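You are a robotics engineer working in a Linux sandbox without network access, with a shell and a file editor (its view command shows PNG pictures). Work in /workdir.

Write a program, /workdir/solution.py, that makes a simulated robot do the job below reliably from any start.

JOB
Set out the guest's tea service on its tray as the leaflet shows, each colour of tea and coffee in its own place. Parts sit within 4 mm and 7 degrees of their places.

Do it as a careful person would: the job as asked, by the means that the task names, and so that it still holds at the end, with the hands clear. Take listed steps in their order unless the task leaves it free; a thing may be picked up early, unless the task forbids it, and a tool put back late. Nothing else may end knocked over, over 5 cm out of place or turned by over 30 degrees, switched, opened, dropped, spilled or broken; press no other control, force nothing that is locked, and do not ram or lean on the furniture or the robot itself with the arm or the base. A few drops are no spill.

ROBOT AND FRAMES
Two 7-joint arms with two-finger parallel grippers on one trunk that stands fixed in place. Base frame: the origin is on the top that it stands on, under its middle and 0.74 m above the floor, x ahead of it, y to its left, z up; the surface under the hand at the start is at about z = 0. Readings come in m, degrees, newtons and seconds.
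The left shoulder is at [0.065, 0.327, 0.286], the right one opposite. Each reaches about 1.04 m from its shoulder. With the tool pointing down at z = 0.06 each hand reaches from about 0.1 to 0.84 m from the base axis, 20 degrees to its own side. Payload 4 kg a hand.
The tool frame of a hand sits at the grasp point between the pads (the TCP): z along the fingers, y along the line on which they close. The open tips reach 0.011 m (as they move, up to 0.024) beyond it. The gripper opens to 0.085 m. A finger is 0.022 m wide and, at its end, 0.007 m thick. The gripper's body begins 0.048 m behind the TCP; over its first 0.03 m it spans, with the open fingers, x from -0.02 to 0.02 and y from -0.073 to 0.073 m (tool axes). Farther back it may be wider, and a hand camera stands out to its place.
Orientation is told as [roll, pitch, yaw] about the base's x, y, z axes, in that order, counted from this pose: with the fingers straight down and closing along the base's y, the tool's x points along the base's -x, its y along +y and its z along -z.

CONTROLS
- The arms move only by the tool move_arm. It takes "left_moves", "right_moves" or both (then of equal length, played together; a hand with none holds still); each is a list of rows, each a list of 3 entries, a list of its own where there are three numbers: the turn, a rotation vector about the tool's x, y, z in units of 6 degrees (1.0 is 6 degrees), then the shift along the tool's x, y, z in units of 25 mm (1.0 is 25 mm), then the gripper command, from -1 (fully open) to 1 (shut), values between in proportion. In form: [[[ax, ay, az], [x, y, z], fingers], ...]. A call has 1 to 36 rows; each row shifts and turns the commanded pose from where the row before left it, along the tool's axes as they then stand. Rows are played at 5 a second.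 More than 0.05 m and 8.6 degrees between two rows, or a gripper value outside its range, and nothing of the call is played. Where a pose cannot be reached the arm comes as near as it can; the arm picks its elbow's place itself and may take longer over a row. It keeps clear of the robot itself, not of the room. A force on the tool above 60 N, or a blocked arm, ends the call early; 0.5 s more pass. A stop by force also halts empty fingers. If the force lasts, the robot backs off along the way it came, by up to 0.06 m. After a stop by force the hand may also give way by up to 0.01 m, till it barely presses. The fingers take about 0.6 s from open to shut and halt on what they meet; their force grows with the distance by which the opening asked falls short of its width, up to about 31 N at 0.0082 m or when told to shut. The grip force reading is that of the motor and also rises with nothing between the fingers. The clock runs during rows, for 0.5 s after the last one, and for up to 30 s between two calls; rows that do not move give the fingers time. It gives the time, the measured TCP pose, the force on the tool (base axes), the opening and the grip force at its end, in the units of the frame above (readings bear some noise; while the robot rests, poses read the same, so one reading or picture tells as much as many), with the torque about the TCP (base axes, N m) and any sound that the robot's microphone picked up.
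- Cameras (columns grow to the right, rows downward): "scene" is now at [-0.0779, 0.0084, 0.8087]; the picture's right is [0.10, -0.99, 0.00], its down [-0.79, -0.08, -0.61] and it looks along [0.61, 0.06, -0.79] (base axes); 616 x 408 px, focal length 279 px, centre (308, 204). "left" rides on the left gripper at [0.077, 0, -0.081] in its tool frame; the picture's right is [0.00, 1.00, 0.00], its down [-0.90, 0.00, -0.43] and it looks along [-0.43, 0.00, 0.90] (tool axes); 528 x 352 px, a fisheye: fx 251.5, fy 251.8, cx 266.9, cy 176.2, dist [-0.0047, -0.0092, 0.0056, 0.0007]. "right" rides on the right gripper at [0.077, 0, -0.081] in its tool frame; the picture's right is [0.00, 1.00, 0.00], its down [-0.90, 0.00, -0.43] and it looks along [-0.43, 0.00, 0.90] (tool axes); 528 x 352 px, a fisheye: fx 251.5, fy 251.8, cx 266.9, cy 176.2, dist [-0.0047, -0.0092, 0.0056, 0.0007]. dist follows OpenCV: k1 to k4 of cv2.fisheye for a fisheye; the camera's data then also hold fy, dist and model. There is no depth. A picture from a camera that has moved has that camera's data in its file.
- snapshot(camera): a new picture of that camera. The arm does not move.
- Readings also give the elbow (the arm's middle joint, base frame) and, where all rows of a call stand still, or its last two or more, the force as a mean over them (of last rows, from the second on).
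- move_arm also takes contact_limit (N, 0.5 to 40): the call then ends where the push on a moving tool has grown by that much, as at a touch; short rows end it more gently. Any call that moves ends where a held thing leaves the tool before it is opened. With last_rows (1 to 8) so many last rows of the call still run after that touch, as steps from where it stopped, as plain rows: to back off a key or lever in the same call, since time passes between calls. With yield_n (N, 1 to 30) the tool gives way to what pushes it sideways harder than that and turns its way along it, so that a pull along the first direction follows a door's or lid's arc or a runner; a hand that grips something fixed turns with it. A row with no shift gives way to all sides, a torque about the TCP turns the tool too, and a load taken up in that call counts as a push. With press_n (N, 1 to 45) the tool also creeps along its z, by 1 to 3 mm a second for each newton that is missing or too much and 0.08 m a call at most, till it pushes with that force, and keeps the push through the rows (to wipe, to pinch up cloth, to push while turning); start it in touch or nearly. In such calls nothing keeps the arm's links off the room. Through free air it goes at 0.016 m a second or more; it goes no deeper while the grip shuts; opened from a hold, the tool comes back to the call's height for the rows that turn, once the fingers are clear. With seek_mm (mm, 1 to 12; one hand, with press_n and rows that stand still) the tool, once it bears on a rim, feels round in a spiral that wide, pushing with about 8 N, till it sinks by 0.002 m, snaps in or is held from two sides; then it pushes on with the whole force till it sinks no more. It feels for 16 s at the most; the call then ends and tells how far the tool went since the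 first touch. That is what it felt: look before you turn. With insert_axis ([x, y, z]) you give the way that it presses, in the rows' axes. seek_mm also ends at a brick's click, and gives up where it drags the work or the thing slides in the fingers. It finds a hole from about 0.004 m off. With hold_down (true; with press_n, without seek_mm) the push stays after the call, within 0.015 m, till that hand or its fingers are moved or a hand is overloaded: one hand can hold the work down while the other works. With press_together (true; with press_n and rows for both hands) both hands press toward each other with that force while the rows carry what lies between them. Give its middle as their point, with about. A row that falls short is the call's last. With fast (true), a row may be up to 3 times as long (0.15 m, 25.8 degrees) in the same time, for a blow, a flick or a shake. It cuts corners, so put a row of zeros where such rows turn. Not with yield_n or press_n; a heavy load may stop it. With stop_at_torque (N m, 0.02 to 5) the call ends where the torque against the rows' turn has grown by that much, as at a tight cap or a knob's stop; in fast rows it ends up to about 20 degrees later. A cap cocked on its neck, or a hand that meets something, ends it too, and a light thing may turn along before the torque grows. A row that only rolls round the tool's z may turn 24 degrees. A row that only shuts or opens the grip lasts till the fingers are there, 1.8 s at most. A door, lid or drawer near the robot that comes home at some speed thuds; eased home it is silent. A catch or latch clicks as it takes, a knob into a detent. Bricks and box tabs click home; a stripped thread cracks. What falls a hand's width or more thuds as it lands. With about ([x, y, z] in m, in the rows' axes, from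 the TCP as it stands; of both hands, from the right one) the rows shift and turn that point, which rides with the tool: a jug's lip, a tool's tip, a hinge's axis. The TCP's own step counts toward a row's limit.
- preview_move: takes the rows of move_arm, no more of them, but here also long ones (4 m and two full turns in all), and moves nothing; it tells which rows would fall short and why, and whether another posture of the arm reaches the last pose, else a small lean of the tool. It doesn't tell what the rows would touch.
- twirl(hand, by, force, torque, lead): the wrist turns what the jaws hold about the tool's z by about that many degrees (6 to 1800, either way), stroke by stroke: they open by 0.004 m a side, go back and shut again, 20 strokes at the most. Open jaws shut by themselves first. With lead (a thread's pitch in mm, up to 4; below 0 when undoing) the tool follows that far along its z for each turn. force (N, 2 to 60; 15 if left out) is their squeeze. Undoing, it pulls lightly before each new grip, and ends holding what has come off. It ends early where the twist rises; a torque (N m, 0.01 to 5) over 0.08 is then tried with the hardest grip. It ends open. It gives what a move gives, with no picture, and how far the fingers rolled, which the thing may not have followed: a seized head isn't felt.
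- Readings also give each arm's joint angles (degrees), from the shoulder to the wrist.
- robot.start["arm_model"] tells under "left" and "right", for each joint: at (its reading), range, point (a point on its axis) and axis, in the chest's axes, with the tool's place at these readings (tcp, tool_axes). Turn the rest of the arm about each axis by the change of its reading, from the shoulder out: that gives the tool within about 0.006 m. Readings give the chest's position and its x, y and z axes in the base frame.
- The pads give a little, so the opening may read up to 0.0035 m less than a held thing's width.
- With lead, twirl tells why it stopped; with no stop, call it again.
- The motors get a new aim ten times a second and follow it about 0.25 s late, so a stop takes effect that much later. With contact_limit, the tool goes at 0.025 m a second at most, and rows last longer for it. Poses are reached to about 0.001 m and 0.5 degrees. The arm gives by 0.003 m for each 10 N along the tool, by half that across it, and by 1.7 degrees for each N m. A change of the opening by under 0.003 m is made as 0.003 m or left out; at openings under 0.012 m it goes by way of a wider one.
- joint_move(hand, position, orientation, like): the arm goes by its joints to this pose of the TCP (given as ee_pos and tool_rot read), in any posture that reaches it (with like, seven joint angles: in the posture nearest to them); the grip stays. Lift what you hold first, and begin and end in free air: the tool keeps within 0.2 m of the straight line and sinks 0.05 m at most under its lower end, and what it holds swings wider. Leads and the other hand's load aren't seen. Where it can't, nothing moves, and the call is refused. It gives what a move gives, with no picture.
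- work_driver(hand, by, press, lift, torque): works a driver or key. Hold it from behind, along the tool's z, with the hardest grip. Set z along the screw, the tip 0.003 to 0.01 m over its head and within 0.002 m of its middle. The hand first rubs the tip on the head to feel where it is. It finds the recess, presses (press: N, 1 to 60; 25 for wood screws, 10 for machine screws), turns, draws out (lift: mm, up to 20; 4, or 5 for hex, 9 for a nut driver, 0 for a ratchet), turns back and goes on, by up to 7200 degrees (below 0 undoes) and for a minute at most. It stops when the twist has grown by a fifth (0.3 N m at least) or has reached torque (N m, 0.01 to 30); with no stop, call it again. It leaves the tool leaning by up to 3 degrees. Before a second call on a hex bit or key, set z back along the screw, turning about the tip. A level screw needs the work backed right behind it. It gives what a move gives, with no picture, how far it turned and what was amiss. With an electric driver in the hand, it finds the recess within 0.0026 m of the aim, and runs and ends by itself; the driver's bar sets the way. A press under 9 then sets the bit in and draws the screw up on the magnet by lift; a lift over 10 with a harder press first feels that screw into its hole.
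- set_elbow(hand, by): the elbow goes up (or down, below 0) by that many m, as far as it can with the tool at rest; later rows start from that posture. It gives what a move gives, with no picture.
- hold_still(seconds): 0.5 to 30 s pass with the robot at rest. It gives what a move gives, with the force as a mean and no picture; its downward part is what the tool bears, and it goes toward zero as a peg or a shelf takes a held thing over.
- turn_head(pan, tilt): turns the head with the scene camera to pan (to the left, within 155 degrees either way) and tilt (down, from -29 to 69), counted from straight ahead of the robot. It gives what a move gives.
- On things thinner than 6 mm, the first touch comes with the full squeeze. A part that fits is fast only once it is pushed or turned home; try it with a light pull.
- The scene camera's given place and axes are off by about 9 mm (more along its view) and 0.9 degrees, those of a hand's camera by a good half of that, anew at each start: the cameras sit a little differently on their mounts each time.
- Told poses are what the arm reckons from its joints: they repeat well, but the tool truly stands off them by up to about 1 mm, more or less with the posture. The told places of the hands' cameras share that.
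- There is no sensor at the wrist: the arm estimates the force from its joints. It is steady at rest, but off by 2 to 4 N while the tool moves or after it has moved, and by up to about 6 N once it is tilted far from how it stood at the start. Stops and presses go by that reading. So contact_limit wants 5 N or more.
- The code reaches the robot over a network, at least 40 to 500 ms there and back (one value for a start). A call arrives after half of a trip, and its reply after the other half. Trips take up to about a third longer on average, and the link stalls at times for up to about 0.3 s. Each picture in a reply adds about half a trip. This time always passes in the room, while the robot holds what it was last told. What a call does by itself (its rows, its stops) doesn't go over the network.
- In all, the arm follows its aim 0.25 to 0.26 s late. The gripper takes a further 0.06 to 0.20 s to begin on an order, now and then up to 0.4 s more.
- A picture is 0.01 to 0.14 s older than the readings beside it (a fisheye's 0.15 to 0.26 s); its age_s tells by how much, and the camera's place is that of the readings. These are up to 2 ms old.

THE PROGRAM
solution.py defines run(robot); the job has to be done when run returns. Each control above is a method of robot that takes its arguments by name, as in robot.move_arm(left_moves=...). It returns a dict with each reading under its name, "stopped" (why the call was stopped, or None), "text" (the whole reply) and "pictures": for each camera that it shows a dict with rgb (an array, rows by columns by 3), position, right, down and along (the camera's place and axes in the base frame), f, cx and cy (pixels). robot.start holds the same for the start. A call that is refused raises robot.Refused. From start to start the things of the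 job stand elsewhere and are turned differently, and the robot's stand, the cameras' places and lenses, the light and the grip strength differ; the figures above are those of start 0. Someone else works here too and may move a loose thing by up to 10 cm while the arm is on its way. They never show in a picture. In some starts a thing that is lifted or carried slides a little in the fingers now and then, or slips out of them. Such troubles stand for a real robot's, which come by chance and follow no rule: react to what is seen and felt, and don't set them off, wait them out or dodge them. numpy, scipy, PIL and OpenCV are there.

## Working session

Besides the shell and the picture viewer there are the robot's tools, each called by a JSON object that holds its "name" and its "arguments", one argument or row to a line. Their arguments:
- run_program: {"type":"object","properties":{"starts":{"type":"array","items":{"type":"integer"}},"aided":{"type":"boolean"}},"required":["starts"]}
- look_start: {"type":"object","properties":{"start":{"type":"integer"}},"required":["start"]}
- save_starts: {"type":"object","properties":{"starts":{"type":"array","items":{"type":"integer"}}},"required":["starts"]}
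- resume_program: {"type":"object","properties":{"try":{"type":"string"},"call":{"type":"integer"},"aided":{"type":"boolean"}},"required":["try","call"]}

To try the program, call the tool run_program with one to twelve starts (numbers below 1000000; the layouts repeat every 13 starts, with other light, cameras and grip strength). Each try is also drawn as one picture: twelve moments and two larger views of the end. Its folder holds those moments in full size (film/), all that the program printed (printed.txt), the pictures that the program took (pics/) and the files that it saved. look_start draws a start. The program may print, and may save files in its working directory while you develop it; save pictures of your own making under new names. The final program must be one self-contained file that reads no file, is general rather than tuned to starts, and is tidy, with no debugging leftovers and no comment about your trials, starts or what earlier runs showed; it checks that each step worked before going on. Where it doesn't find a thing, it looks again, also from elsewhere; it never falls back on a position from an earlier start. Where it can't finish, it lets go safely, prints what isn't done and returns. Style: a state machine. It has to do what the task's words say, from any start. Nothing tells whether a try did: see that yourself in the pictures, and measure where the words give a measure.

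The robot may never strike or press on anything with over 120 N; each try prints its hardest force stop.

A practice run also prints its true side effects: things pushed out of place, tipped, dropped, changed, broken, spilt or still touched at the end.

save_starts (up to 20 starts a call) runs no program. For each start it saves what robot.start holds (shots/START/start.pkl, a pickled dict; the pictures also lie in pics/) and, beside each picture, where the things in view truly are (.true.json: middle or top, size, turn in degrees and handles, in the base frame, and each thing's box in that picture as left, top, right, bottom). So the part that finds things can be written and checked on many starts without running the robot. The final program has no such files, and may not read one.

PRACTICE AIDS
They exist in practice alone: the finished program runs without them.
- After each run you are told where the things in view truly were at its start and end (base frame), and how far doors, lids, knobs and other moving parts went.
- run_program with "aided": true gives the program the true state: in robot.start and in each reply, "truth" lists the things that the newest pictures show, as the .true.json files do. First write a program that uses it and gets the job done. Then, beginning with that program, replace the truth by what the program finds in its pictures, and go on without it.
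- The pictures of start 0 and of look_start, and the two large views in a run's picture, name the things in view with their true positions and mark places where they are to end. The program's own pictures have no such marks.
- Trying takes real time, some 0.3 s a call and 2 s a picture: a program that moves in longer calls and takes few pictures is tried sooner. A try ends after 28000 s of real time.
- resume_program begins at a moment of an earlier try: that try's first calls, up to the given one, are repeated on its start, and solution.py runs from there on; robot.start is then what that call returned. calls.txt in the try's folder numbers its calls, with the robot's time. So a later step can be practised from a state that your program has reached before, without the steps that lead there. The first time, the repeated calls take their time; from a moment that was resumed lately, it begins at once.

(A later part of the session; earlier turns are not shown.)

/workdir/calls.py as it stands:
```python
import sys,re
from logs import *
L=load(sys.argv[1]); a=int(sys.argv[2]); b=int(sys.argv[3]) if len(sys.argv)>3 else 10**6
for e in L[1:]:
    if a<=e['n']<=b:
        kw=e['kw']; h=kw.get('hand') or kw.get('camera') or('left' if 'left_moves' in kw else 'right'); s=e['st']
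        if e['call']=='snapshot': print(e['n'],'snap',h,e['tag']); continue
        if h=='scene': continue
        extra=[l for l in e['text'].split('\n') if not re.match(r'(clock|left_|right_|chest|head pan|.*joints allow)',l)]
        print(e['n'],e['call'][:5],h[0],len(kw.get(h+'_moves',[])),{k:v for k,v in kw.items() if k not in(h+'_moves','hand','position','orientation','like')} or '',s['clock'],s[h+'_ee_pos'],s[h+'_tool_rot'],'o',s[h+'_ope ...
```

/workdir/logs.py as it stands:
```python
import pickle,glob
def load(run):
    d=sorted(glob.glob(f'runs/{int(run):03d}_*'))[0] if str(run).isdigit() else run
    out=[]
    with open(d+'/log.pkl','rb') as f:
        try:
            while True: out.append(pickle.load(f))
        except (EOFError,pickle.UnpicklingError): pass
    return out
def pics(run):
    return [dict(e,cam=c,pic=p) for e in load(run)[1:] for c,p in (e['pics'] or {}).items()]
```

```bash
cd /workdir && cat src/a_base.py src/c_arm.py src/e_parts.py
```

```text
"""Sets out the guest's tea service on its tray, step by step as the leaflet shows."""

import copy
import itertools
from collections import Counter
from dataclasses import dataclass, replace
from enum import Enum, auto
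from functools import lru_cache

import cv2
import numpy as np
from scipy import ndimage
from scipy.spatial.transform import Rotation

MM = 0.001
EX, EY, EZ = np.eye(3)
DOWN = np.diag([-1.0, 1.0, -1.0])


class Trouble(Exception):
    """A step did not go as planned."""


# --------------------------------------------------------------------------- geometry

def turn(vector):
    """The rotation matrix of a rotation vector."""
    return cv2.Rodrigues(np.asarray(vector, float))[0]


def turn_of(matrix):
    """The rotation vector of a rotation matrix."""
    return Rotation.from_matrix(matrix).as_rotvec()


def about(axis, degrees):
    return turn(np.asarray(axis, float) * np.radians(degrees))


def unit(v):
    return v / np.maximum(np.linalg.norm(v, axis=-1, keepdims=True), 1e-12)


def wrap(degrees, period=360.0):
    return (degrees + period / 2) % period - period / 2


def heading(v):
    return float(np.degrees(np.arctan2(v[1], v[0])))


def angle_between(a, b):
    return float(np.degrees(np.arccos(np.clip(unit(a) @ unit(b), -1, 1))))


class Pose:
    """A rigid placement: origin p and axes R."""

    def __init__(self, p=(0, 0, 0), R=None):
        self.p = np.array(p, float)
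        self.R = np.eye(3) if R is None else np.array(R, float)

    def __matmul__(self, other):
        return Pose(self.p + self.R @ other.p, self.R @ other.R)

    def __call__(self, points):
        return np.asarray(points) @ self.R.T + self.p

    @property
    def inverse(self):
        return Pose(-self.R.T @ self.p, self.R.T)

    @property
    def yaw(self):
        return heading(self.R[:, 0])

    @property
    def tilt(self):
        return angle_between(self.R[:, 2], EZ)

    def shifted(self, by):
        return Pose(self.p + by, self.R)

    def apart(self, other, points):
        """How far the points move, at the most, from this pose to the other."""
        return float(np.linalg.norm(self(points) - other(points), axis=1).max())

    def at_height(self, z):
        return Pose([self.p[0], self.p[1], z], self.R)

    def turned(self, vector, pivot):
        R = turn(vector)
        return Pose(pivot + R @ (self.p - pivot), R @ self.R)


def level(x, y, z, yaw=0.0):
    return Pose([x, y, z], about(EZ, yaw))


def pointing(yaw, pitch=0.0):
    """Tool axes: fingers down, turned by yaw; a positive pitch swings the tips toward the camera's side."""
    return about(EZ, yaw) @ about(EY, pitch) @ DOWN


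def lean_and_twist(R):
    """Splits tool axes into a lean from the vertical (a rotation vector) and the yaw before it."""
    lean = unit(np.cross(-EZ, R[:, 2])) * np.radians(angle_between(-EZ, R[:, 2]))
    return lean, heading((turn(-lean) @ R @ DOWN)[:, 0])


# --------------------------------------------------------------------------- the arms

FULL_OPEN = 0.0852
STILL = [0.0, 0.0, 0.0]
TOUCH = 6.0
WRIST = 0.31
CAMERA = np.array([0.077, 0.0, -0.081])
GAZE = np.array([-0.43, 0.0, 0.903])

# Edges of the fully open pads in the tool's frame; the hand camera has the darker side of each on its right.
PAD_LINES = np.array([((7.8, 46.1, 6.5), (10.7, 44.1, -25.7)), ((10.6, 49.4, -24.4), (8.6, 51.0, -1.6)),
                      ((11.0, 44.8, -28.6), (11.0, 48.2, -28.3)), ((-10.3, 42.2, -18.3), (-7.7, 41.2, 4.4))])
PAD_EDGES = strokes([*PAD_LINES, *PAD_LINES[:, ::-1] * [1, -1, 1]], 1.5 * MM)


def tip_reach(opening):
    """How far the finger tips reach beyond the TCP at an opening, both in mm."""
    return float(np.interp(opening, [12, 25, 40, 60, 85.2], [24.5, 24.0, 22.4, 18.8, 11.1]))


@lru_cache(maxsize=None)
def hand(opening, closing_to=None):
    """The hand in the tool's frame at an opening (mm); with closing_to, the tips reach as far as they then will."""
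    tip, half = tip_reach(closing_to or opening), opening / 2
    elbow = 64 + 0.22 * half
    return Solid(
        Slabs((-11, 11), [(half, tip), (half, tip - 6), (half + 7, tip - 6), (half + 7, tip)], 4),
        Slabs((-11, 11), [(half, tip - 6), (half, tip - 38), (half + 13.5, tip - 38), (half + 13.5, tip - 6)], 5),
        Slabs((-19, 19), [(half, tip - 38), (5, -88), (elbow, -88), (elbow, tip - 92), (half + 27, tip - 45),
                          (half + 13.5, tip - 38)], 9),
        Slabs((-20, 20), [(0, -47), (0, -80), (42, -80), (22, -47)], 12),
        Slabs((-57, 45), [(0, -77), (0, -300), (45, -300), (45, -77)], 20),
        Slabs((45, 102), [(0, -74), (0, -135), (25, -135), (25, -74)], 14))


class Chain:
    """The kinematics of one arm."""

    def __init__(self, model, chest):
        self.zero = np.radians(model["at"])
        self.limits = np.array(model["range"], float)
        self.points = np.array(model["point"]) + chest
        self.axes = unit(np.array(model["axis"], float))
        axes = Rotation.from_matrix(np.array(model["tool_axes"]).T).as_matrix()
        self.tool = Pose(np.array(model["tcp"]) + chest, axes)
        self.shoulder = np.array([*self.points[0][:2], self.points[1][2]])
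        self.sense = float(np.sign(self.axes[0][2]))

    def forward(self, q):
        """The tool's pose, and the points and axes of the joints, at joint angles q (radians)."""
        R, t, points, axes = np.eye(3), np.zeros(3), [], []
        for point, axis, angle in zip(self.points, self.axes, q - self.zero):
            points.append(R @ point + t)
            axes.append(R @ axis)
            step = turn(axis * angle)
            t = t + R @ (point - step @ point)
            R = R @ step
        return Pose(t, R) @ self.tool, np.array(points), np.array(axes)

    def links(self, joints):
        """Points along the arm's links at these joint angles (degrees)."""
        points = self.forward(np.radians(joints))[1]
        return np.vstack([np.linspace(points[a], points[b], 12) for a, b in ((1, 3), (3, 5), (5, 6))])

    def posture(self, pose, margin=4.0):
        """Joint angles (degrees) with the elbow up that put the tool at pose, or None."""
        wrist = pose.p - WRIST * pose.R[:, 2] - self.shoulder
        if not 0.29 < np.linalg.norm(wrist) < 0.728:
            return None
        q = np.radians([0.0, 35.0, 0.0, 75.0, 0.0, 70.0, 0.0])
        q[0] = self.sense * np.radians(wrap(heading(wrist) - heading(self.forward(q)[0].p - self.shoulder)))
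        tool, _, axes = self.forward(q)
        q[6] = np.radians(wrap(heading(pose.R[:, 1]) - heading(tool.R[:, 1]))) * np.sign(axes[6][2])
        free = [0, 1, 3, 4, 5, 6]
        for _ in range(30):
            tool, points, axes = self.forward(q)
            error = np.r_[pose.p - tool.p, 0.3 * cv2.Rodrigues(pose.R @ tool.R.T)[0].ravel()]
            if np.linalg.norm(error) < 0.5 * MM:
                q = wrap(np.degrees(q))
                room = np.minimum(q - self.limits[:, 0], self.limits[:, 1] - q)
                return q if room.min() > margin and room[6] > 3 * margin and q[3] > 14 else None
            J = np.r_[np.cross(axes, tool.p - points).T, 0.3 * axes.T][:, free]
            step = np.linalg.solve(J.T @ J + 1e-5 * np.eye(6), J.T @ error)
            q[free] += step * min(1.0, 0.5 / np.abs(step).max())
        return None


class Rig:
    """The robot and its latest readings."""

    def __init__(self, robot):
        self.robot = robot
        self.readings = dict(robot.start)

    def call(self, control, **arguments):
        try:
            reply = getattr(self.robot, control)(**arguments)
        except self.robot.Refused as refusal:
            raise Trouble(f"{control} was refused: {refusal}") from None
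        self.readings.update(reply)
        return reply


class Arm:
    """One arm with its gripper and its hand camera.

    aimed and asked are the pose and the opening last commanded; mount is the camera's pose in the tool's frame."""

    def __init__(self, rig, side):
        self.rig, self.side = rig, side
        self.chain = Chain(rig.readings["arm_model"][side], np.array(rig.readings["chest position"]))
        self.aimed, self.asked = self.pose, FULL_OPEN
        self.mount, self.cast, self.calibrated = None, np.zeros(2), False
        self.home = Pose([0.36, np.copysign(0.55, self.chain.shoulder[1]), 0.38],
                         pointing(180 + np.copysign(35, self.chain.shoulder[1])))
        self.parked_partner = self.chain.links(self.chain.posture(self.home)) * [1, -1, 1]

    def reading(self, name):
        return self.rig.readings[f"{self.side}_{name}"]

    @property
    def pose(self):
        return Pose(self.reading("ee_pos"),
                    Rotation.from_euler("xyz", self.reading("tool_rot"), degrees=True).as_matrix() @ DOWN)

    @property
    def joints(self):
        return np.array(self.reading("joint angles"))

    @property
    def opening(self):
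        return self.reading("opening")

    @property
    def grip(self):
        return float(np.clip(1 - 2 * self.asked / FULL_OPEN, -1, 1))

    @property
    def holding(self):
        return self.opening - self.asked > 1 * MM

    def play(self, poses, rest=0, **options):
        """Runs the tool through poses, one to a row, then rests; tells why it was stopped, if it was."""
        poses = list(poses)
        while True:
            batch, poses = poses[:33], poses[33:]
            rows, last = [], self.aimed
            for pose in batch:
                step = last.inverse @ pose
                rows.append([(np.degrees(turn_of(step.R)) / 6).tolist(), (step.p / 0.025).tolist(), self.grip])
                last = pose
            if not poses:
                rows += [[STILL, STILL, self.grip]] * rest
            reply = self.rig.call("move_arm", **{f"{self.side}_moves": rows}, **options)
            stopped = reply["stopped"] or ("out of reach" if "out of reach" in reply["text"] else None)
            self.aimed = self.pose if stopped else last
            if stopped or not poses:
                return stopped

    def line(self, start, end, joints, pace):
        """Poses along a straight line, turning the way round that keeps the wrist off its stop."""
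        (lean0, twist0), (lean1, twist1) = lean_and_twist(start.R), lean_and_twist(end.R)
        spin = wrap(twist1 - twist0)
        if abs(spin) > 3 or np.linalg.norm(end.p - start.p) > 0.05:
            goal = self.chain.posture(end, margin=0)
            if goal is not None:
                swing = heading(end.p - self.chain.shoulder) - heading(start.p - self.chain.shoulder)
                excess = wrap(swing) + self.chain.sense * (goal[6] - joints[6]) - spin
                spin += np.copysign(360, excess) * (abs(excess) > 270)
                joints = goal
        count = max(np.linalg.norm(end.p - start.p) / pace,
                    (abs(spin) + np.degrees(np.linalg.norm(lean1 - lean0))) / 8)
        steps = np.ones(1) if count <= 1 else np.r_[0.5, np.ones(int(np.ceil(count - 1))), 0.5]
        return [Pose(start.p + s * (end.p - start.p), turn(lean0 + s * (lean1 - lean0)) @ pointing(twist0 + s * spin))
                for s in np.cumsum(steps) / steps.sum()], joints

    def off(self, goal):
        """How far the finger tips stand from where they would at goal."""
        return self.pose.apart(goal, [(0, -0.04, 0.02), (0, 0.04, 0.02)])

    def go(self, *goals, pace=0.03, rest=1):
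        """Moves through free air on straight lines, and checks that the tool has arrived."""
        poses, last, joints = [], self.aimed, self.joints
        for goal in goals:
            part, joints = self.line(last, goal, joints, pace)
            poses += part
            last = goal
        stopped = self.play(poses, rest)
        if not stopped and self.off(last) > 3 * MM:
            self.aimed = self.pose
            stopped = self.play(self.line(self.aimed, last, joints, pace)[0], rest)
        if stopped or self.off(last) > 6 * MM:
            self.aimed = self.pose
            raise Trouble(f"the {self.side} hand fell short: {stopped or 'it is held back'}")

    def feel(self, point, pace, force=TOUCH):
        """Shifts the tool toward the point until it touches something; tells how far short of the point it is."""
        start = self.aimed
        way, length = unit(point - start.p), np.linalg.norm(point - start.p)
        steps = np.linspace(0, length, min(int(length / pace) + 2, 34))[1:]
        if self.play([start.shifted(way * step) for step in steps], rest=1, contact_limit=force):
            self.aimed = Pose(self.pose.p, start.R)
        return float(way @ (point - self.pose.p))

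    def raised(self, pose, height):
        """The pose lifted to at least that height, drawn in and righted as far as the reach then asks."""
        (lean, twist), choices = lean_and_twist(pose.R), []
        for share in (1, 0.75, 0.5, 0.25, 0):
            high = Pose(pose.p, turn(share * lean) @ pointing(twist)).at_height(max(pose.p[2], height))
            wrist = high.p - WRIST * high.R[:, 2] - self.chain.shoulder
            beyond = np.hypot(*wrist[:2]) - np.sqrt(max(0.722 ** 2 - wrist[2] ** 2, 0.01))
            choices.append(high.shifted(-unit(wrist * [1, 1, 0]) * max(beyond, 0)))
            if np.linalg.norm(lean) < 0.1 or self.chain.posture(choices[-1], margin=1) is not None:
                return choices[-1]
        return choices[0]

    def sweep(self, goal):
        """The tool's poses on a swing to goal."""
        posture = self.chain.posture(goal, margin=0)
        if posture is None:
            return []
        return [self.chain.forward(q)[0] for q in np.radians(np.linspace(self.joints, posture, 24))]

    def swing(self, goal, splits=2):
        """Goes to goal by the joints, which also brings the elbow back up; a swing that is refused goes in halves."""
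        posture = self.chain.posture(goal, margin=0)
        if posture is None:
            raise Trouble(f"the {self.side} hand does not reach that far")
        angles = Rotation.from_matrix(goal.R @ DOWN).as_euler("xyz", degrees=True)
        try:
            self.rig.call("joint_move", hand=self.side, position=goal.p.tolist(), orientation=angles.tolist(),
                          like=posture.tolist())
        except Trouble:
            if not splits:
                raise
            for stage in (self.sweep(goal)[12], goal):
                self.swing(stage, splits - 1)
        self.aimed = goal
        if self.off(goal) > 4 * MM:
            self.aimed = self.pose
            raise Trouble(f"the {self.side} arm was stopped on its swing")

    def lift_elbow(self):
        self.rig.call("set_elbow", hand=self.side, by=0.2)

    def open_to(self, width, rest=2):
        self.asked = float(np.clip(width, 0, FULL_OPEN))
        return self.play([], rest)

    def close_on(self, width, squeeze):
        """Closes the jaws by squeeze beyond the width that they meet; tells whether that is about the given one."""
        met = width
        for _ in range(3):
            self.open_to(met - squeeze, rest=3)
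            if self.opening - self.asked > 0.6 * min(squeeze, 4 * MM):
                break
            met = self.opening - 1 * MM
        return self.holding and abs(self.opening - width) < 1.5 * MM + 0.15 * width

    def look(self):
        picture = self.rig.call("snapshot", camera=self.side)["pictures"][self.side]
        self.mount = self.mount or self.pose.inverse @ told_camera(picture)
        return View(picture, self)



# --------------------------------------------------------------------------- the parts and their places

PITCHES = (0, 10, -10, 20, -20, *range(30, 136, 15), *range(-30, -136, -15))
FROM_BELOW = (*range(120, 181, 15), *range(-120, -180, -15))
ALONG = (0, 20, -20, 38, -38)
ALL_ROUND = tuple(range(-180, 180, 15))


@dataclass(frozen=True)
class Hold:
    """How the jaws take a part, in mm and degrees in the part's frame.

    The finger tips pass one of the spots by one of the depths and to one of the sides. The jaws close along y (along z
    if endwise), turned by one of the yaws, and lean about that line by one of the pitches. With feel, the tips first
    touch down."""

    width: float
    squeeze: float
    spots: tuple
    depths: tuple
    yaws: tuple = (0,)
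    pitches: tuple = PITCHES
    sides: tuple = (0,)
    endwise: bool = False
    feel: bool = False


@dataclass(frozen=True, eq=False)
class Kind:
    """A sort of part.

    fold: in how many turns about its upright axis it looks the same (0 for round).
    lying: the tilts at which it rests when it has fallen over, and rolls: its turns about its own axis then.
    body: the part without its handle.
    sign: points (mm) on a plate's notch or print, which tell its top from its foot."""

    name: str
    solid: Solid
    hue: Hue
    fold: int
    lying: tuple = ()
    holds: tuple = ()
    body: Solid = None
    rolls: tuple = (0,)
    sign: tuple = ()

    @property
    def thin(self):
        """Whether the part is a thin plate, which stands only in its holder or its slot."""
        return any(hold.width < 6 for hold in self.holds)

    @property
    def turns(self):
        return [Pose(R=about(EZ, yaw)) for yaw in range(0, 360, 360 // (self.fold or 24))]


def by_ends(height):
    """The hold by foot and top, for a part that lies with no room at its sides."""
    return Hold(height, 4, ((0, 0, height / 2),), (6, 3), (0, 180), (0,), endwise=True)


def face(xs, zs):
    """Points in the middle plane of a plate."""
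    return tuple(itertools.product(xs, [0], zs))


def by_edges(width, spots, square, **way):
    """The holds for a plate that lies flat: the tips touch down beside it by a corner, or at the square pitches."""
    return tuple(Hold(width, 4, spots, (depth,), pitches=pitches, feel=True, **way)
                 for depth, pitches in ((-9.5, (45, -45)), (1, square)))


BY_SIDES = (Hold(37.4, 4.5, ((0, 0, 46),), (10, 7, 4)), by_ends(50))
BY_WAIST = (Hold(28.4, 4.5, ((0, 0, 15),), (6, 3, 0)), by_ends(28.5),
            Hold(36.2, 4, ((0, 0, 0.5),), (8, 5), pitches=FROM_BELOW))

LOWER = Kind("lower divider", LOWER_DIVIDER, Hue((0.14, -0.28), (0.2, -0.6), 0.06), 2, (90,),
             (Hold(3, 3, face((0, 20, -20), [24]), (8,)),
              *by_edges(32, face(ALONG, [16]), (0,), yaws=(0, 180), endwise=True)),
             rolls=(90, -90), sign=face((-2, 2), range(22, 29)))
UPPER = Kind("upper divider", UPPER_DIVIDER, Hue((0.36, -0.03), (0.78, -0.24), 0.105), 2, (90,),
             (Hold(3, 3, face((20, -20), [30]), (10,)),
              *by_edges(40, face(ALONG, [20]), (0,), yaws=(0, 180), endwise=True)),
             rolls=(90, -90), sign=face((-2, 2), range(4, 12)))
BREAKFAST = Kind("breakfast tea", CARTON, Hue((0.65, -0.06), (1.1, -0.08), 0.08), 4, (90, 180), BY_SIDES)
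MINT = Kind("mint tea", CARTON, Hue((-0.35, -0.29), (-0.6, -0.5), 0.07), 4, (90, 180), BY_SIDES)
CAMOMILE = Kind("camomile tea", CARTON, Hue((0.13, -0.72), (0.17, -1.15), 0.07), 4, (90, 180), BY_SIDES)
BERRY = Kind("berry tea", CARTON, Hue((0.23, 0.4), (0.42, 0.7), 0.07), 4, (90, 180), BY_SIDES)
MILK = Kind("milk pot", MILK_POT, Hue((0.0, 0.0), (-0.05, 0.09), 0.035), 0, (79, 180),
            (Hold(36.4, 4.0, ((0, 0, 25.5),), (13, 9, 6)), by_ends(26),
             Hold(29.5, 4.5, ((0, 0, 8),), (4, 1), pitches=FROM_BELOW)))
TEAL = Kind("teal capsule", CAPSULE, Hue((-0.7, 0.03), (-2.6, 0.1), 0.14), 0, (102, 141, 180), BY_WAIST)
GOLD = Kind("gold capsule", CAPSULE, Hue((0.12, -0.42), (0.25, -1.1), 0.09), 0, (102, 141, 180), BY_WAIST)
WELCOME = Kind("welcome card", CARD, Hue((0.0, -0.04), (0.025, -0.085), 0.022), 2, (90,),
               (Hold(4, 4, ((0, 0, 72),), (12,)), *by_edges(60, face([0], (45, 60, 25, 75, 10)), (90, -90), yaws=(90,))),
               rolls=(90, -90), sign=face(range(-18, 19, 3), range(54, 78, 2)))
WATER = Kind("water bottle", BOTTLE, Hue((-0.22, 0.17), (-0.36, 0.25), 0.03), 0, (90,),
             (Hold(29, 12, ((0, 0, 125.5),), (11,), pitches=(0, 10, -10, 20, -20)),
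              Hold(50.4, 9, ((0, 0, 55), (0, 0, 70)), (10,), pitches=(45, -45, 60, -60, 75, -75, 90, -90))))
PLATE = Kind("saucer", SAUCER, WHITE, 0, (),
             (Hold(34, 9, ((0, 34.5, 12), (0, -34.5, 12)), (2,), pitches=(0,), feel=True),))
COFFEE_CUP = Kind("cup", CUP, WHITE, 1, (86,),
                  (Hold(56, 9, ((0, 0, 48), (0, 0, 36), (0, 0, 26)), (16, 8, 4), yaws=ALL_ROUND),
                   Hold(56, 9, ((0, 0, 28),), (8,), (0, 180), ALL_ROUND, sides=(17, -17), endwise=True)),
                  CUP_BODY, (50, -50))

DIVIDERS = (LOWER, UPPER)

# Things of the room that are no part of the job, and have to be left alone.
BYSTANDERS = [Kind("case", CASE, Hue((-0.06, -0.19), (-0.11, -0.28), 0.04), 2),
              Kind("booklet", BOOKLET, Hue((-0.025, -0.02), (0.035, -0.07), 0.035, light=(1.2, 1.45)), 2),
              Kind("beaker", BEAKER, Hue((0.0, 0.05), (0.02, -0.03), 0.06, light=(0.7, 0.45)), 0)]


@dataclass(eq=False)
class Thing:
    """A part where it was seen last; studied once it has been looked at there from all sides.

    merit tells whether the pictures show such a part there at all, rank which of two fits is the truer."""

    kind: Kind
    pose: Pose
    merit: float = 0.0
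    rank: float = 0.0
    studied: bool = False

    @property
    def fallen(self):
        return self.pose.tilt > 35

    @property
    def upright(self):
        return self.pose.tilt < 9

    @property
    def middle(self):
        return self.pose(self.kind.solid.middle)

    @property
    def shape(self):
        return self.kind.solid, self.pose


@dataclass(frozen=True, eq=False)
class Place:
    """Where a part belongs, in mm and degrees in the tray's frame.

    entry is how deep the part goes in, and leeway how far short of that it may stop and still count as in.
    drops are the heights from which it may be let go there."""

    kind: Kind
    at: tuple
    yaw: float
    entry: float
    leeway: float = 2.2
    drops: tuple = (0,)

    def on(self, tray):
        return tray @ level(*np.array(self.at) * MM, self.yaw)

    def holds(self, thing, tray):
        """Whether the part sits in this place."""
        off = self.on(tray).inverse @ thing.pose
        return (thing.kind is self.kind and np.hypot(*off.p[:2]) < 4 * MM and abs(off.p[2]) < 3 * MM and off.tilt < 6
                and (not self.kind.fold or abs(wrap(off.yaw, 360 / self.kind.fold)) < 6))


def carton_place(kind, x, y):
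    return Place(kind, (BOX[0] + 24.2 * x, BOX[1] + 24.2 * y, 8), 0, 40, 10, drops=(0, 3, 6))


LEAFLET_STEPS = [
    Place(LOWER, (*BOX, 8), 90, 26, 4),
    Place(UPPER, (*BOX, 8), 0, 32, 4),
    carton_place(BREAKFAST, -1, -1), carton_place(MINT, -1, 1),
    carton_place(CAMOMILE, 1, -1), carton_place(BERRY, 1, 1),
    *(Place(kind, (CAPSULE_ROWS[kind.name], column, 7), 0, 8)
      for kind in (MILK, TEAL, GOLD) for column in CAPSULE_COLUMNS),
    *(Place(WATER, (*pocket, 7), 0, 20, 10) for pocket in BOTTLE_POCKETS),
    Place(WELCOME, (*CARD_SLOT, 7.5), 90, 20, 10),
    *(Place(PLATE, (*pocket, 7), 0, 8) for pocket in SAUCER_POCKETS),
    *(Place(COFFEE_CUP, (*pocket, 16), 90, 5) for pocket in SAUCER_POCKETS),
]
```

```bash
cd /workdir && cat src/g_planning.py; cat tl.sh; ./tl.sh 029_start67 60
```

```text
# --------------------------------------------------------------------------- planning

ROOMY = 6 * MM
LIFT = 0.07


def inside_box(points, low, high):
    return points[((points > low) & (points < high)).all(axis=1)]


class Obstacles:
    """What a hand and its load have to keep clear of: known shapes, and points on other things.

    setbacks are poses of the tool at which a move has failed."""

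    def __init__(self, shapes, clutter=None, setbacks=()):
        self.shapes, self.clutter, self.setbacks = shapes, clutter, setbacks
        self.skins = [pose(solid.skin) for solid, pose in shapes]
        self.boxes = [(skin.min(axis=0), skin.max(axis=0)) for skin in self.skins]

    def gaps(self, solid, pose, enough):
        """The distances from the solid to the table and to each shape, up to enough."""
        points, inverse = pose(solid.skin), pose.inverse
        low, high = points.min(axis=0) - enough, points.max(axis=0) + enough
        gaps = np.full(len(self.shapes), enough)
        for i, ((other, place), skin, (least, most)) in enumerate(zip(self.shapes, self.skins, self.boxes)):
            if (low < most).all() and (high > least).all():
                mine, theirs = inside_box(points, least - enough, most + enough), inside_box(skin, low, high)
                gaps[i] = min(other.distance(place.inverse(mine)).min(initial=enough),
                              solid.distance(inverse(theirs)).min(initial=enough))
        return np.r_[min(points[:, 2].min(), enough), gaps]

    def crowding(self, solid, pose):
        """How much of the clutter is in the solid's way."""
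        near = self.clutter[np.linalg.norm(self.clutter - pose(solid.middle), axis=1) < solid.reach]
        return np.clip(1 - solid.distance(pose.inverse(near)) / ROOMY, 0, 2).sum()

    def clear(self, solid, pose, margin):
        return self.gaps(solid, pose, margin).min() >= margin


@lru_cache(maxsize=None)
def grips(kind):
    """The ways to hold the part: each a cost, a hold, and the tool's pose in the part's frame."""
    own, found = Obstacles([(kind.solid, Pose(EZ))]), []
    for hold in kind.holds:
        for spot, depth, side, yaw, pitch in itertools.product(hold.spots, hold.depths, hold.sides, hold.yaws, hold.pitches):
            R = about(EX, 90 * hold.endwise) @ pointing(180 + yaw, pitch)
            grip = Pose((np.array(spot) + R @ [side, 0, depth - tip_reach(hold.width)]) * MM, R)
            if hold.feel or all(own.clear(hand(hold.width + gap, hold.width), grip.shifted(EZ), 2.5 * MM) for gap in (8, 16)):
                cost = 1.5 * kind.holds.index(hold) + 0.35 * hold.depths.index(depth) + 0.1 * hold.spots.index(spot)
                found.append((cost + (yaw / 160) ** 2 * (not hold.endwise), hold, grip))
    return found


def lean_cost(R):
    """What speaks against each set of tool axes: its lean, and the slope of the line on which the jaws close."""
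    rises = np.degrees(np.arcsin(R[..., 2, :].clip(-1, 1)))
    lean, slope = 90 + rises[..., 2], np.abs(rises[..., 1])
    return np.where((lean < 70) & (slope < 40), (lean / 25) ** 2 + (slope / 14) ** 2, np.inf)


def links_clear(arm, joints, obstacles):
    """Whether the arm's links keep well off everything, the other arm included, at these joint angles."""
    links = arm.chain.links(joints)
    return (clearance(links, obstacles.shapes, 0.07) >= 0.07
            and np.linalg.norm(links[:, None] - arm.parked_partner, axis=2).min() > 0.2)


def reach_cost(arm, tool, obstacles):
    """What speaks against the arm's posture at a pose of the tool, and the angle of its last joint there."""
    posture = arm.chain.posture(tool)
    if (posture is None or arm.chain.posture(tool.shifted(EZ * LIFT), margin=2) is None
            or not links_clear(arm, posture, obstacles)):
        return np.inf, 0.0
    stretched, straight_wrist = max(0, 35 - posture[3]) / 15, max(0, 15 - abs(posture[5])) / 10
    failures = sum(tool.apart(other, [CAMERA]) < 0.025 for other in obstacles.setbacks)
    return stretched ** 2 + straight_wrist ** 2 + (posture[6] / 220) ** 4 + 1.5 * failures, posture[6]


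@dataclass
class Stance:
    """One end of a move: the part's pose, the opening (mm) of the jaws around it and the angle of the last joint."""

    cost: float
    part: Pose
    opening: float
    wrist: float


def stances_at(arm, poses, grip, hold, obstacles, gaps, drops=(0,)):
    """The ways in which the arm can have the part at each of the poses; gaps maps a finger's gap to its cost."""
    found = []
    for pose in poses:
        cost = float(lean_cost(pose.R @ grip.R))
        if cost < np.inf:
            reach, wrist = reach_cost(arm, pose @ grip, obstacles)
            cost += reach
        options = []
        for drop, (gap, extra) in itertools.product(drops, gaps.items()):
            extra += 0.12 * drop
            if cost == np.inf or options and min(option.cost for option in options) <= cost + extra:
                continue
            part, opening = pose.shifted(EZ * drop * MM), max(hold.width + 2 * gap, 13)
            jaws = hand(opening, hold.width)
            room = np.minimum(*(obstacles.gaps(solid, part @ grip, ROOMY) for solid in (jaws, hand(max(hold.width, 13)))))
            if room.min() > -1 * MM and (abs(pose.R[2] @ grip.R[:, 1]) < 0.1 or all(
                    obstacles.clear(jaws, way_out(part @ grip, (part @ grip).p[2] + rise), 2 * MM) for rise in (0.02, 0.04))):
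                extra += 4 * ((1 - room / ROOMY) ** 3).sum() + 8 * max(0.0, 0.5 - room.min() / MM)
                extra += 2 * np.log1p(obstacles.crowding(jaws, part @ grip))
                options.append(Stance(cost + extra, part, opening, wrist))
        found += sorted(options, key=lambda option: option.cost)[:1]
    return found


PICK_GAPS = {7: 0.0, 5: 0.2, 3: 0.8, 2: 1.6}
RELEASE_GAPS = {5: 0.0, 3: 0.1, 1.7: 0.4}


@dataclass
class Plan:
    """How an arm brings a part to a place, or to a free spot if place is None.

    grip is the tool's pose in the part's frame, goal the part's pose when it is let go; openings are in mm."""

    cost: float
    arm: Arm
    thing: Thing
    hold: Hold
    grip: Pose
    goal: Pose
    taking: float
    leaving: float
    place: Place = None

    @property
    def entry(self):
        """Over how long a way down the part is guided at its goal."""
        return (self.place.entry if self.place else 20 if self.thing.kind.thin else 12) * MM

    @property
    def leeway(self):
        return (self.place.leeway if self.place else 6) * MM

    @property
    def drop(self):
        return self.goal.p[2] - self.place.at[2] * MM if self.place else 0.0


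def plan_move(thing, goals, place, arms, obstacles, limit=np.inf):
    """The cheapest way to bring the part to one of the goals, or None; arms maps each arm to the cost of using it."""
    if not goals:
        return None
    kind, best = thing.kind, None
    starts = [thing.pose @ turned for turned in kind.turns]
    axes = np.array([grip.R for _, _, grip in grips(kind)])
    leans = sum(np.min([lean_cost(pose.R @ axes) for pose in poses], axis=0) for poses in (starts, goals))
    bounds = [(rank + lean + extra, rank + extra, arm, hold, grip)
              for (rank, hold, grip), lean in zip(grips(kind), leans) for arm, extra in arms.items()]
    for bound, cost, arm, hold, grip in sorted(bounds, key=lambda entry: entry[0]):
        if bound >= limit:
            break
        picks = stances_at(arm, starts, grip, hold, obstacles, PICK_GAPS)
        puts = picks and stances_at(arm, goals, grip, hold, obstacles, RELEASE_GAPS, place.drops if place else (0,))
        for pick, put in itertools.product(picks, puts):
            total = cost + pick.cost + put.cost + abs(pick.wrist - put.wrist) / 300
            if total < (best.cost if best else limit):
                turned = thing.pose.inverse @ pick.part
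                best = Plan(total, arm, thing, hold, turned @ grip, put.part @ turned.inverse,
                            pick.opening, put.opening, place)
                limit = min(limit, 0.8 * total - 0.2)
    return best


def plan_put(plan, held, goals, place, obstacles):
    """The plan changed to the cheapest of the goals for a part that is already in the hand, or None."""
    arm, drops = plan.arm, place.drops if place else (0,)
    puts = stances_at(arm, goals, held.inverse, plan.hold, obstacles, RELEASE_GAPS, drops)
    put = min(puts, key=lambda stance: stance.cost + abs(stance.wrist - arm.joints[6]) / 100, default=None)
    return put and replace(plan, goal=put.part, leaving=put.opening, place=place)


def free_spots(thing, table, shapes, count=3):
    """Level spots near the part that have the most room around them."""
    taken = table.under([(TRAY, table.tray), *table.holders.values(), *shapes], 0) | table.behind_leaflet | ~table.top
    taken[table.index(np.vstack([table.clutter, circle(200, 0, CELL)[0]]))] = True
    room = ndimage.distance_transform_edt(~taken).ravel() * CELL
    inside, size = table.inside_mat(table.cells), min(thing.kind.solid.reach, 0.05)
    score = np.minimum(room, 0.1) - 0.08 * np.linalg.norm(table.cells - thing.middle, axis=1)
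    score[(room < size + 0.012) | (np.abs(inside) < size)] = -np.inf
    spots = []
    while len(spots) < count and score.max() > -np.inf:
        best = score.argmax()
        spots.append(table.cells[best] + EZ * MAT * (inside[best] > 0))
        score[np.linalg.norm(table.cells - spots[-1], axis=1) < 0.06] = -np.inf
    return spots


def standing_on(spots, kind):
    return resting(kind, spots, [about(EZ, yaw) for yaw in range(0, 360, 30)])


def lying_on(spots, kind):
    return resting(kind, spots, [about(EZ, yaw) @ about(EY, tilt) @ about(EZ, roll)
                                 for yaw in range(0, 360, 45) for tilt in kind.lying[:1] for roll in kind.rolls])


def on_end(kind, tray):
    """Poses of a divider that stands on one end in the card's slot, where the jaws can get at its faces."""
    return resting(kind, [tray(np.array([*CARD_SLOT, 7.5]) * MM)],
                   [tray.R @ about(EZ, yaw) @ about(EY, tilt) for yaw in (90, 270) for tilt in (90, -90)])


def way_out(tool, height):
    """The tool's pose drawn up to a height, square to the line on which the jaws close."""
    up = EZ - tool.R[:, 1] * tool.R[2, 1]
    return tool.shifted(up * (height - tool.p[2]) / up[2])


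def hover_route(arm, tool, obstacles):
    """Poses on either side of a grasp and then above it, as low as the open hand passes over everything."""
    behind = tool.shifted(-tool.R[:, 2] * 0.045)
    sides = [behind.shifted(tool.R[:, 1] * [1, 1, 0] * side) for side in (-0.04, 0.04)]
    for height in np.arange(tool.p[2] + 0.045, 0.3, 0.01):
        route = [arm.raised(pose, height) for pose in (*sides, way_out(tool, height))]
        passed = [Pose(point, tool.R) for a, b in zip(route, route[1:]) for point in np.linspace(a.p, b.p, 7)]
        if all(obstacles.clear(hand(85), pose, 0.015) and not obstacles.crowding(hand(85), pose) for pose in passed):
            return route
    raise Trouble("there is no room for the hand over the part")


def roomiest(tool, obstacles, loads):
    """The tool's pose shifted a little sideways, away from what its loads brush against."""
    def crowded(shift):
        gaps = np.concatenate([obstacles.gaps(solid, tool.shifted(shift) @ held, 8 * MM) for solid, held in loads])
        return (8 * MM - gaps).sum() + 0.2 * np.linalg.norm(shift)

    return tool.shifted(min(grid(8 * MM, 8 * MM, 4 * MM), key=crowded))


def carrying_route(arm, goal, obstacles, loads):
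    """Poses up, across and down to goal, as low as clears everything; loads are solids with their poses in the tool."""
    start = arm.aimed
    for height in np.arange(min(start.p[2], goal.p[2]), 0.5, 0.008):
        up, over = arm.raised(start, height), arm.raised(goal, height)
        across = [up, *arm.line(up, over, arm.joints, 0.015)[0]]
        if all(obstacles.clear(solid, pose @ held, 0.016) and not obstacles.crowding(solid, pose.shifted(-0.05 * EZ) @ held)
               for solid, held in loads for pose in across):
            return [start.at_height(min(up.p[2], start.p[2] + LIFT)), up, over,
                    goal.at_height(min(over.p[2], goal.p[2] + LIFT)), goal]
    raise Trouble("there is no free way")


def viewpoint(arm, target, distance, side):
    """A pose from which the hand camera looks at target, the hand turned by about side from the line of the arm."""
    azimuth = heading(target - arm.chain.shoulder)
    choices = sorted((abs(tilt - 12) / 15 + abs(wrap(yaw - side)) / 40, tilt, yaw)
                     for tilt in (12, 0, 25, -15, -30) for yaw in range(0, 360, 15))
    for _, tilt, yaw in choices:
        R = pointing(azimuth + yaw, 25.5 - tilt)
        pose = Pose(target - R @ (CAMERA + distance * GAZE), R)
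        pose = pose.at_height(max(pose.p[2], 0.33 if pose.p[0] < 0.42 else 0.2))
        if arm.chain.posture(pose, margin=8) is not None:
            return pose
    return None
#!/bin/bash
# tl.sh RUNDIR N : last N irregular trace lines, repeats folded
grep -v -E "(approach -> GRASP|grasp -> CARRY|carry -> AIM|aim -> SEAT|seat -> RELEASE|release -> VERIFY|verify -> CHOOSE|choose -> (CHOOSE|STUDY|DETOUR|SEARCH|SURVEY)|find_tray -> SURVEY|finish -> DONE|inspect -> FINISH|recover -> CHOOSE)" runs/$1/trace.txt | cut -c1-170 | awk '{$2="";$3="";print}' | tail -$2 | tr -s ' ' | tr '\n' ';' | sed 's/ ;/;/g; s/detour -> APPROACH/D/g; s/study -> CHOOSE/S/g; s/approach -> CHOOSE/A!/g'; echo; grep -v "Not done" runs/$1/printed.txt | cut -c1-170
6-38 survey -> CHOOSE [];38-38 choose -> APPROACH lower divider left cost 0.1 at [0.419 0.572 0.025] tilt 0 lean 0,0;58-58 choose -> APPROACH upper divider left cost 0.4 at [0.479 0.572 0.029] tilt 0 lean 0,0;79-79 choose -> APPROACH breakfast tea left cost 0.2 at [0.519 0.591 0.034] tilt 0 lean 0,0;100-100 choose -> APPROACH mint tea left cost 0.2 at [0.476 0.668 0.034] tilt 0 lean 0,0;121-121 choose -> APPROACH camomile tea left cost 1.1 at [0.547 0.524 0.034] tilt 0 lean 0,0;143-143 choose -> APPROACH berry tea left cost 3.0 at [0.548 0.685 0.034] tilt 0 lean 0,0;164-164 choose -> APPROACH milk pot left cost 0.1 at [0.683 0.634 0.022] tilt 0 lean 0,0;185-185 choose -> APPROACH milk pot left cost 2.0 at [0.613 0.685 0.022] tilt 0 lean 0,0;206-206 choose -> APPROACH teal capsule left cost 0.5 at [0.613 0.54 0.023] tilt 0 lean 0,0;227-227 choose -> APPROACH teal capsule left cost 0.5 at [0.723 0.388 0.014] tilt 0 lean 0,0;248-248 choose -> APPROACH gold capsule left cost 0.5 at [0.613 0.613 0.023] tilt 0 lean 0,0;269-280 S;280-280 D;301-313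 S;313-313 choose -> APPROACH gold capsule left cost 0.5 at [0.663 0.662 0.023] tilt 0 lean 0,0;333-333 choose -> APPROACH water bottle left cost 0.0 at [0.496 0.086 0.075] tilt 0 lean 0,0;354-354 choose -> APPROACH water bottle left cost 0.0 at [0.252 0.015 0.066] tilt 0 lean 0,0;375-375 choose -> APPROACH welcome card left cost 0.1 at [0.59 0.082 0.052] tilt 0 lean 0,0;395-396 verify -> STUDY;396-407 S;407-407 choose -> APPROACH saucer left cost 1.2 at [ 0.447 -0.036 0.019] tilt 0 lean 0,0;419-421 carry -> TROUBLE the left hand fell short: stopped in row 9 (left hand): the held thing left the tool; the commanded pose is now the measured one;423-431 search -> CHOOSE [];431-441 S;441-441 choose -> APPROACH saucer left cost 1.2 at [ 0.464 -0.01 0.019] tilt 0 lean 0,0;463-463 choose -> APPROACH saucer left cost 1.2 at [ 0.574 -0.035 0.019] tilt 0 lean 0,0;487-487 choose -> APPROACH cup left cost 0.5 at [ 0.676 -0.047 0.037] tilt 0 lean 10,10;508-508 choose -> APPROACH cup left cost 0.6 at [0.706 0.159 0.028] tilt 0 lean 0,0;524-529 seat -> AIM;529-530 aim -> CARRY;541-541 choose -> INSPECT;
carry: the left hand fell short: stopped in row 9 (left hand): the held thing left the tool; the commanded pose is now the measured one
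real s 1670 cpu 157 calls 549 clock 1121.5
```

```bash
cd /workdir && python3 calls.py runs/029_start67 79 166 | cut -c1-230; ls runs/029_start67
```

```text
79 snap left verify:upper divider
80 move_ l 4  198.5 [0.4395, 0.4225, 0.2002] [-0.1, 0.1, -179.8] o 0.0853 0.0 F [-0.7, 0.8, 2.4]   
81 joint l 0  203.2 [0.4804, 0.5788, 0.1995] [0.2, -0.2, -71.6] o 0.0847 0.1 F [-1.8, 0.5, -0.5]   
82 move_ l 6  205.0 [0.4806, 0.5789, 0.1124] [0.1, -0.2, -71.7] o 0.0847 0.1 F [-0.4, -0.5, 1.1]   
83 snap left approach:breakfast tea
84 move_ l 6  207.0 [0.5563, 0.6037, 0.1122] [0.1, -0.2, -71.7] o 0.0847 0.0 F [-0.2, 1.3, -0.7]   
85 snap left approach:breakfast tea
86 move_ l 3  209.1 [0.5179, 0.5908, 0.1125] [0.1, 0.1, -72.5] o 0.0508 0.0 F [0.3, 1.0, -0.5]   
87 move_ l 2  210.1 [0.5179, 0.5911, 0.1071] [0.0, 0.1, -72.5] o 0.0508 0.0 F [1.1, 1.2, 0.4]   
88 move_ l 12 {'contact_limit': 6.0} 213.1 [0.5179, 0.591, 0.068] [0.0, 0.1, -72.5] o 0.0508 0.0 F [-1.6, 1.8, 0.5]   
89 snap left grasp:breakfast tea
90 move_ l 3  215.4 [0.5181, 0.5911, 0.0685] [0.0, 0.1, -72.5] o 0.0357 13.5 F [-1.8, 1.8, 3.0]   
91 move_ l 3  216.6 [0.5184, 0.5911, 0.0804] [0.0, 0.1, -72.5] o 0.0357 13.7 F [-1.6, -0.2, 0.1]   
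92 move_ l 27  222.6 [0.4343, 0.3987, 0.1178] [-0.2, 0.0, -89.9] o 0.0357 14.1 F [-1.7, 2.6, 1.8]   
93 snap left aim:breakfast tea
94 move_ l 2  224.0 [0.4345, 0.3987, 0.118] [-0.2, 0.1, -89.9] o 0.0357 13.4 F [-1.6, 2.6, 1.8]   
95 move_ l 34 {'contact_limit': 6.0} 231.4 [0.4345, 0.3985, 0.0677] [0.0, 0.0, -89.9] o 0.0357 13.7 F [-2.2, 0.3, 5.1]   
96 move_ l 3  233.2 [0.4345, 0.3985, 0.0677] [-0.2, 0.0, -89.9] o 0.0481 0.1 F [-0.5, 0.9, 1.1]   
97 move_ l 4  234.6 [0.4342, 0.3989, 0.0851] [-0.2, 0.0, -89.9] o 0.0481 0.0 F [0.0, -1.4, 0.5]   
98 move_ l 3  235.8 [0.4342, 0.3988, 0.1204] [-0.1, 0.1, -89.9] o 0.0481 0.1 F [-1.9, 0.9, -1.8]   
99 move_ l 3  237.4 [0.4342, 0.3988, 0.1202] [-0.1, 0.1, -89.9] o 0.0847 0.1 F [-1.9, 0.8, -1.7]   
100 snap left verify:breakfast tea
101 move_ l 4  239.8 [0.4337, 0.3989, 0.2016] [-0.1, 0.1, -89.9] o 0.0847 0.0 F [-1.8, 1.1, -0.3]   
102 joint l 0  242.1 [0.4362, 0.6633, 0.1994] [0.1, -0.1, -84.1] o 0.0847 0.0 F [-0.3, 1.6, 1.3]   
103 move_ l 6  243.8 [0.4363, 0.6635, 0.1125] [0.1, -0.1, -84.1] o 0.0847 0.0 F [-1.8, 0.3, -1.1]   
104 snap left approach:mint tea
105 move_ l 6  245.8 [0.5165, 0.6718, 0.1124] [0.1, -0.1, -84.1] o 0.0847 0.1 F [-2.9, 0.5, -0.2]   
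106 snap left approach:mint tea
107 move_ l 3  247.8 [0.4756, 0.6672, 0.1124] [0.2, -0.1, -84.1] o 0.0519 0.1 F [-1.0, 0.2, -0.4]   
108 move_ l 2  248.8 [0.4756, 0.6672, 0.1076] [0.1, -0.1, -84.1] o 0.0519 0.0 F [-0.6, 2.5, 0.3]   
109 move_ l 11 {'contact_limit': 6.0} 251.6 [0.4761, 0.6672, 0.0677] [0.1, -0.1, -84.1] o 0.0519 0.0 F [-0.3, 2.4, 0.5]   
110 snap left grasp:mint tea
111 move_ l 3  253.4 [0.4761, 0.6675, 0.0682] [0.2, -0.1, -83.6] o 0.036 16.4 F [-0.5, 2.8, 1.9]   
112 move_ l 3  254.6 [0.4763, 0.6673, 0.0796] [0.2, -0.1, -83.6] o 0.036 17.0 F [-0.3, -0.6, 1.2]   
113 move_ l 28  260.9 [0.4346, 0.4472, 0.1172] [0.2, 0.0, -90.0] o 0.036 16.6 F [-1.1, 1.3, 1.1]   
114 snap left aim:mint tea
115 move_ l 2  262.3 [0.4345, 0.4472, 0.1171] [0.2, 0.0, -90.0] o 0.036 16.9 F [-1.1, 1.2, 1.1]   
116 move_ l 34 {'contact_limit': 6.0} 269.9 [0.4345, 0.4479, 0.0672] [0.2, 0.0, -90.0] o 0.036 16.7 F [-1.1, 1.9, 0.9]  stopped in row 34 (left hand): the force on the tool changed by as much as was asked; the commanded pose now l
117 move_ l 3  271.2 [0.4346, 0.4479, 0.0672] [0.2, 0.0, -90.0] o 0.0473 0.1 F [-0.9, 1.9, 0.5]   
118 move_ l 4  272.6 [0.435, 0.4477, 0.0872] [0.2, 0.0, -90.0] o 0.0473 0.1 F [-0.1, 1.3, -0.7]   
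119 move_ l 3  273.8 [0.4344, 0.4478, 0.1228] [0.2, 0.0, -90.0] o 0.0473 0.1 F [-2.8, 0.8, 0.5]   
120 move_ l 3  275.4 [0.4345, 0.4478, 0.1226] [0.2, 0.0, -90.0] o 0.0853 0.1 F [-2.8, 0.8, 0.5]   
121 snap left verify:mint tea
122 move_ l 3  278.1 [0.4346, 0.4478, 0.2002] [0.3, 0.1, -90.0] o 0.0853 0.1 F [-0.4, 0.9, 0.6]   
123 joint l 0  283.5 [0.5418, 0.5631, 0.2003] [0.1, 0.1, -172.0] o 0.0853 0.0 F [-0.7, -0.2, -1.3]   
124 move_ l 6  285.2 [0.541, 0.563, 0.1158] [0.1, 0.1, -171.9] o 0.0853 0.0 F [0.3, 0.1, 0.6]   
125 snap left approach:camomile tea
126 move_ l 6  287.2 [0.5522, 0.4839, 0.1154] [0.1, 0.1, -171.9] o 0.0853 0.1 F [-2.7, 2.0, 0.4]   
127 snap left approach:camomile tea
128 move_ l 3  289.6 [0.5453, 0.5231, 0.1156] [0.1, 0.1, -170.1] o 0.0513 0.1 F [0.3, 0.6, -0.2]   
129 move_ l 2  290.6 [0.5446, 0.5224, 0.1107] [0.0, 0.1, -170.2] o 0.0513 0.0 F [-1.1, -0.1, 1.2]   
130 move_ l 12 {'contact_limit': 6.0} 293.6 [0.5452, 0.5227, 0.0705] [0.0, 0.1, -170.2] o 0.0513 0.1 F [-1.1, 0.6, 0.4]   
131 snap left grasp:camomile tea
132 move_ l 3  295.9 [0.5455, 0.5226, 0.0712] [0.0, 0.1, -170.2] o 0.0351 14.0 F [-0.7, 0.6, 0.4]   
133 move_ l 3  297.7 [0.5456, 0.5226, 0.0715] [0.0, 0.1, -170.2] o 0.0325 14.7 F [-0.2, 0.2, 0.5]   heard: crack
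134 move_ l 3  298.9 [0.5454, 0.5228, 0.0835] [0.0, 0.1, -170.2] o 0.0325 14.7 F [-1.8, 0.5, -1.2]   
135 move_ l 21  303.8 [0.4828, 0.3983, 0.1265] [0.0, 0.1, 180.0] o 0.0325 14.3 F [-1.7, 0.9, 2.2]   
136 snap left aim:camomile tea
137 move_ l 2  305.2 [0.4829, 0.3983, 0.1267] [0.0, 0.1, 180.0] o 0.0325 14.9 F [-1.8, 0.8, 2.2]   
138 move_ l 34 {'contact_limit': 6.0} 312.6 [0.4829, 0.3988, 0.0769] [0.0, 0.1, 180.0] o 0.0325 14.1 F [0.1, 2.6, 3.1]   
139 move_ l 3  314.0 [0.4829, 0.3988, 0.0769] [0.0, 0.1, 180.0] o 0.0476 0.0 F [0.1, 2.6, 3.2]   
140 move_ l 4  315.4 [0.4828, 0.3989, 0.0975] [0.0, 0.2, 180.0] o 0.0476 0.1 F [-1.8, 0.8, 0.7]   
141 move_ l 3  316.5 [0.4832, 0.3988, 0.1331] [0.0, 0.2, 180.0] o 0.0476 0.1 F [-1.9, 1.6, -0.3]   
142 move_ l 3  318.1 [0.4826, 0.3987, 0.1324] [0.0, 0.2, 180.0] o 0.0853 0.0 F [-0.8, 1.3, 1.2]   
143 snap left verify:camomile tea
144 move_ l 3  322.0 [0.4826, 0.3991, 0.2009] [0.0, 0.2, 180.0] o 0.0853 0.1 F [-3.2, 2.4, 0.4]   
145 joint l 0  325.7 [0.5077, 0.6854, 0.2002] [0.0, 0.2, -90.4] o 0.0853 0.1 F [-1.1, 1.3, 0.5]   
146 move_ l 6  327.5 [0.5075, 0.6847, 0.1188] [0.0, 0.2, -90.5] o 0.0853 0.0 F [-1.7, 1.9, 1.6]   
147 snap left approach:berry tea
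148 move_ l 6  329.4 [0.5878, 0.6842, 0.1191] [0.0, 0.2, -90.4] o 0.0853 0.1 F [-1.1, 1.1, -0.8]   
149 snap left approach:berry tea
150 move_ l 3  331.7 [0.5471, 0.6839, 0.1189] [0.1, 0.3, -90.4] o 0.0513 0.1 F [-1.5, 0.3, 0.0]   
151 move_ l 2  332.7 [0.547, 0.6839, 0.1135] [0.0, 0.2, -90.4] o 0.0513 0.0 F [0.2, 3.7, 1.8]   
152 move_ l 12 {'contact_limit': 6.0} 335.7 [0.5471, 0.6837, 0.0737] [0.0, 0.2, -90.4] o 0.0513 0.0 F [0.4, 1.5, 2.4]   
153 snap left grasp:berry tea
154 move_ l 3  337.9 [0.5471, 0.6838, 0.0742] [0.0, 0.3, -90.4] o 0.0357 13.9 F [0.5, 1.4, 2.5]   
155 move_ l 3  339.1 [0.5469, 0.6837, 0.0859] [0.0, 0.3, -90.4] o 0.0357 14.3 F [-1.0, 1.4, -0.1]   
156 move_ l 28  345.4 [0.4833, 0.4476, 0.1299] [0.0, -0.1, -89.9] o 0.0357 14.1 F [-1.7, 1.0, 0.3]   
157 snap left aim:berry tea
158 move_ l 2  346.9 [0.4829, 0.4483, 0.1298] [0.0, -0.1, -89.9] o 0.0357 13.7 F [-1.5, -0.1, 1.0]   
159 move_ l 34 {'contact_limit': 6.0} 354.3 [0.483, 0.4478, 0.0801] [0.0, -0.2, -89.9] o 0.0357 14.5 F [-1.9, 0.9, 1.4]   
160 move_ l 3  355.9 [0.483, 0.4479, 0.0802] [0.0, -0.2, -89.9] o 0.0409 0.1 F [-1.8, 0.9, 1.5]   
161 move_ l 4  357.2 [0.4832, 0.4478, 0.0996] [0.0, -0.1, -89.9] o 0.0409 0.1 F [0.7, -0.2, 0.5]   
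162 move_ l 3  358.4 [0.4833, 0.4477, 0.1356] [0.0, -0.1, -89.9] o 0.0409 0.1 F [-0.3, 1.1, -0.1]   
163 move_ l 3  360.2 [0.4833, 0.4478, 0.1354] [0.0, -0.1, -89.9] o 0.0853 0.0 F [-0.2, 1.1, -0.1]   
164 snap left verify:berry tea
165 move_ l 3  363.3 [0.4831, 0.4478, 0.2011] [0.1, -0.1, -89.9] o 0.0853 0.1 F [0.0, -0.1, 1.3]   
166 joint l 0  368.5 [0.6588, 0.6655, 0.1992] [0.2, -0.1, -165.0] o 0.0853 0.0 F [-1.7, 0.7, 0.3]   
calls.txt
film
film.png
log.pkl
pics
printed.txt
solution.py
state
trace.txt
```

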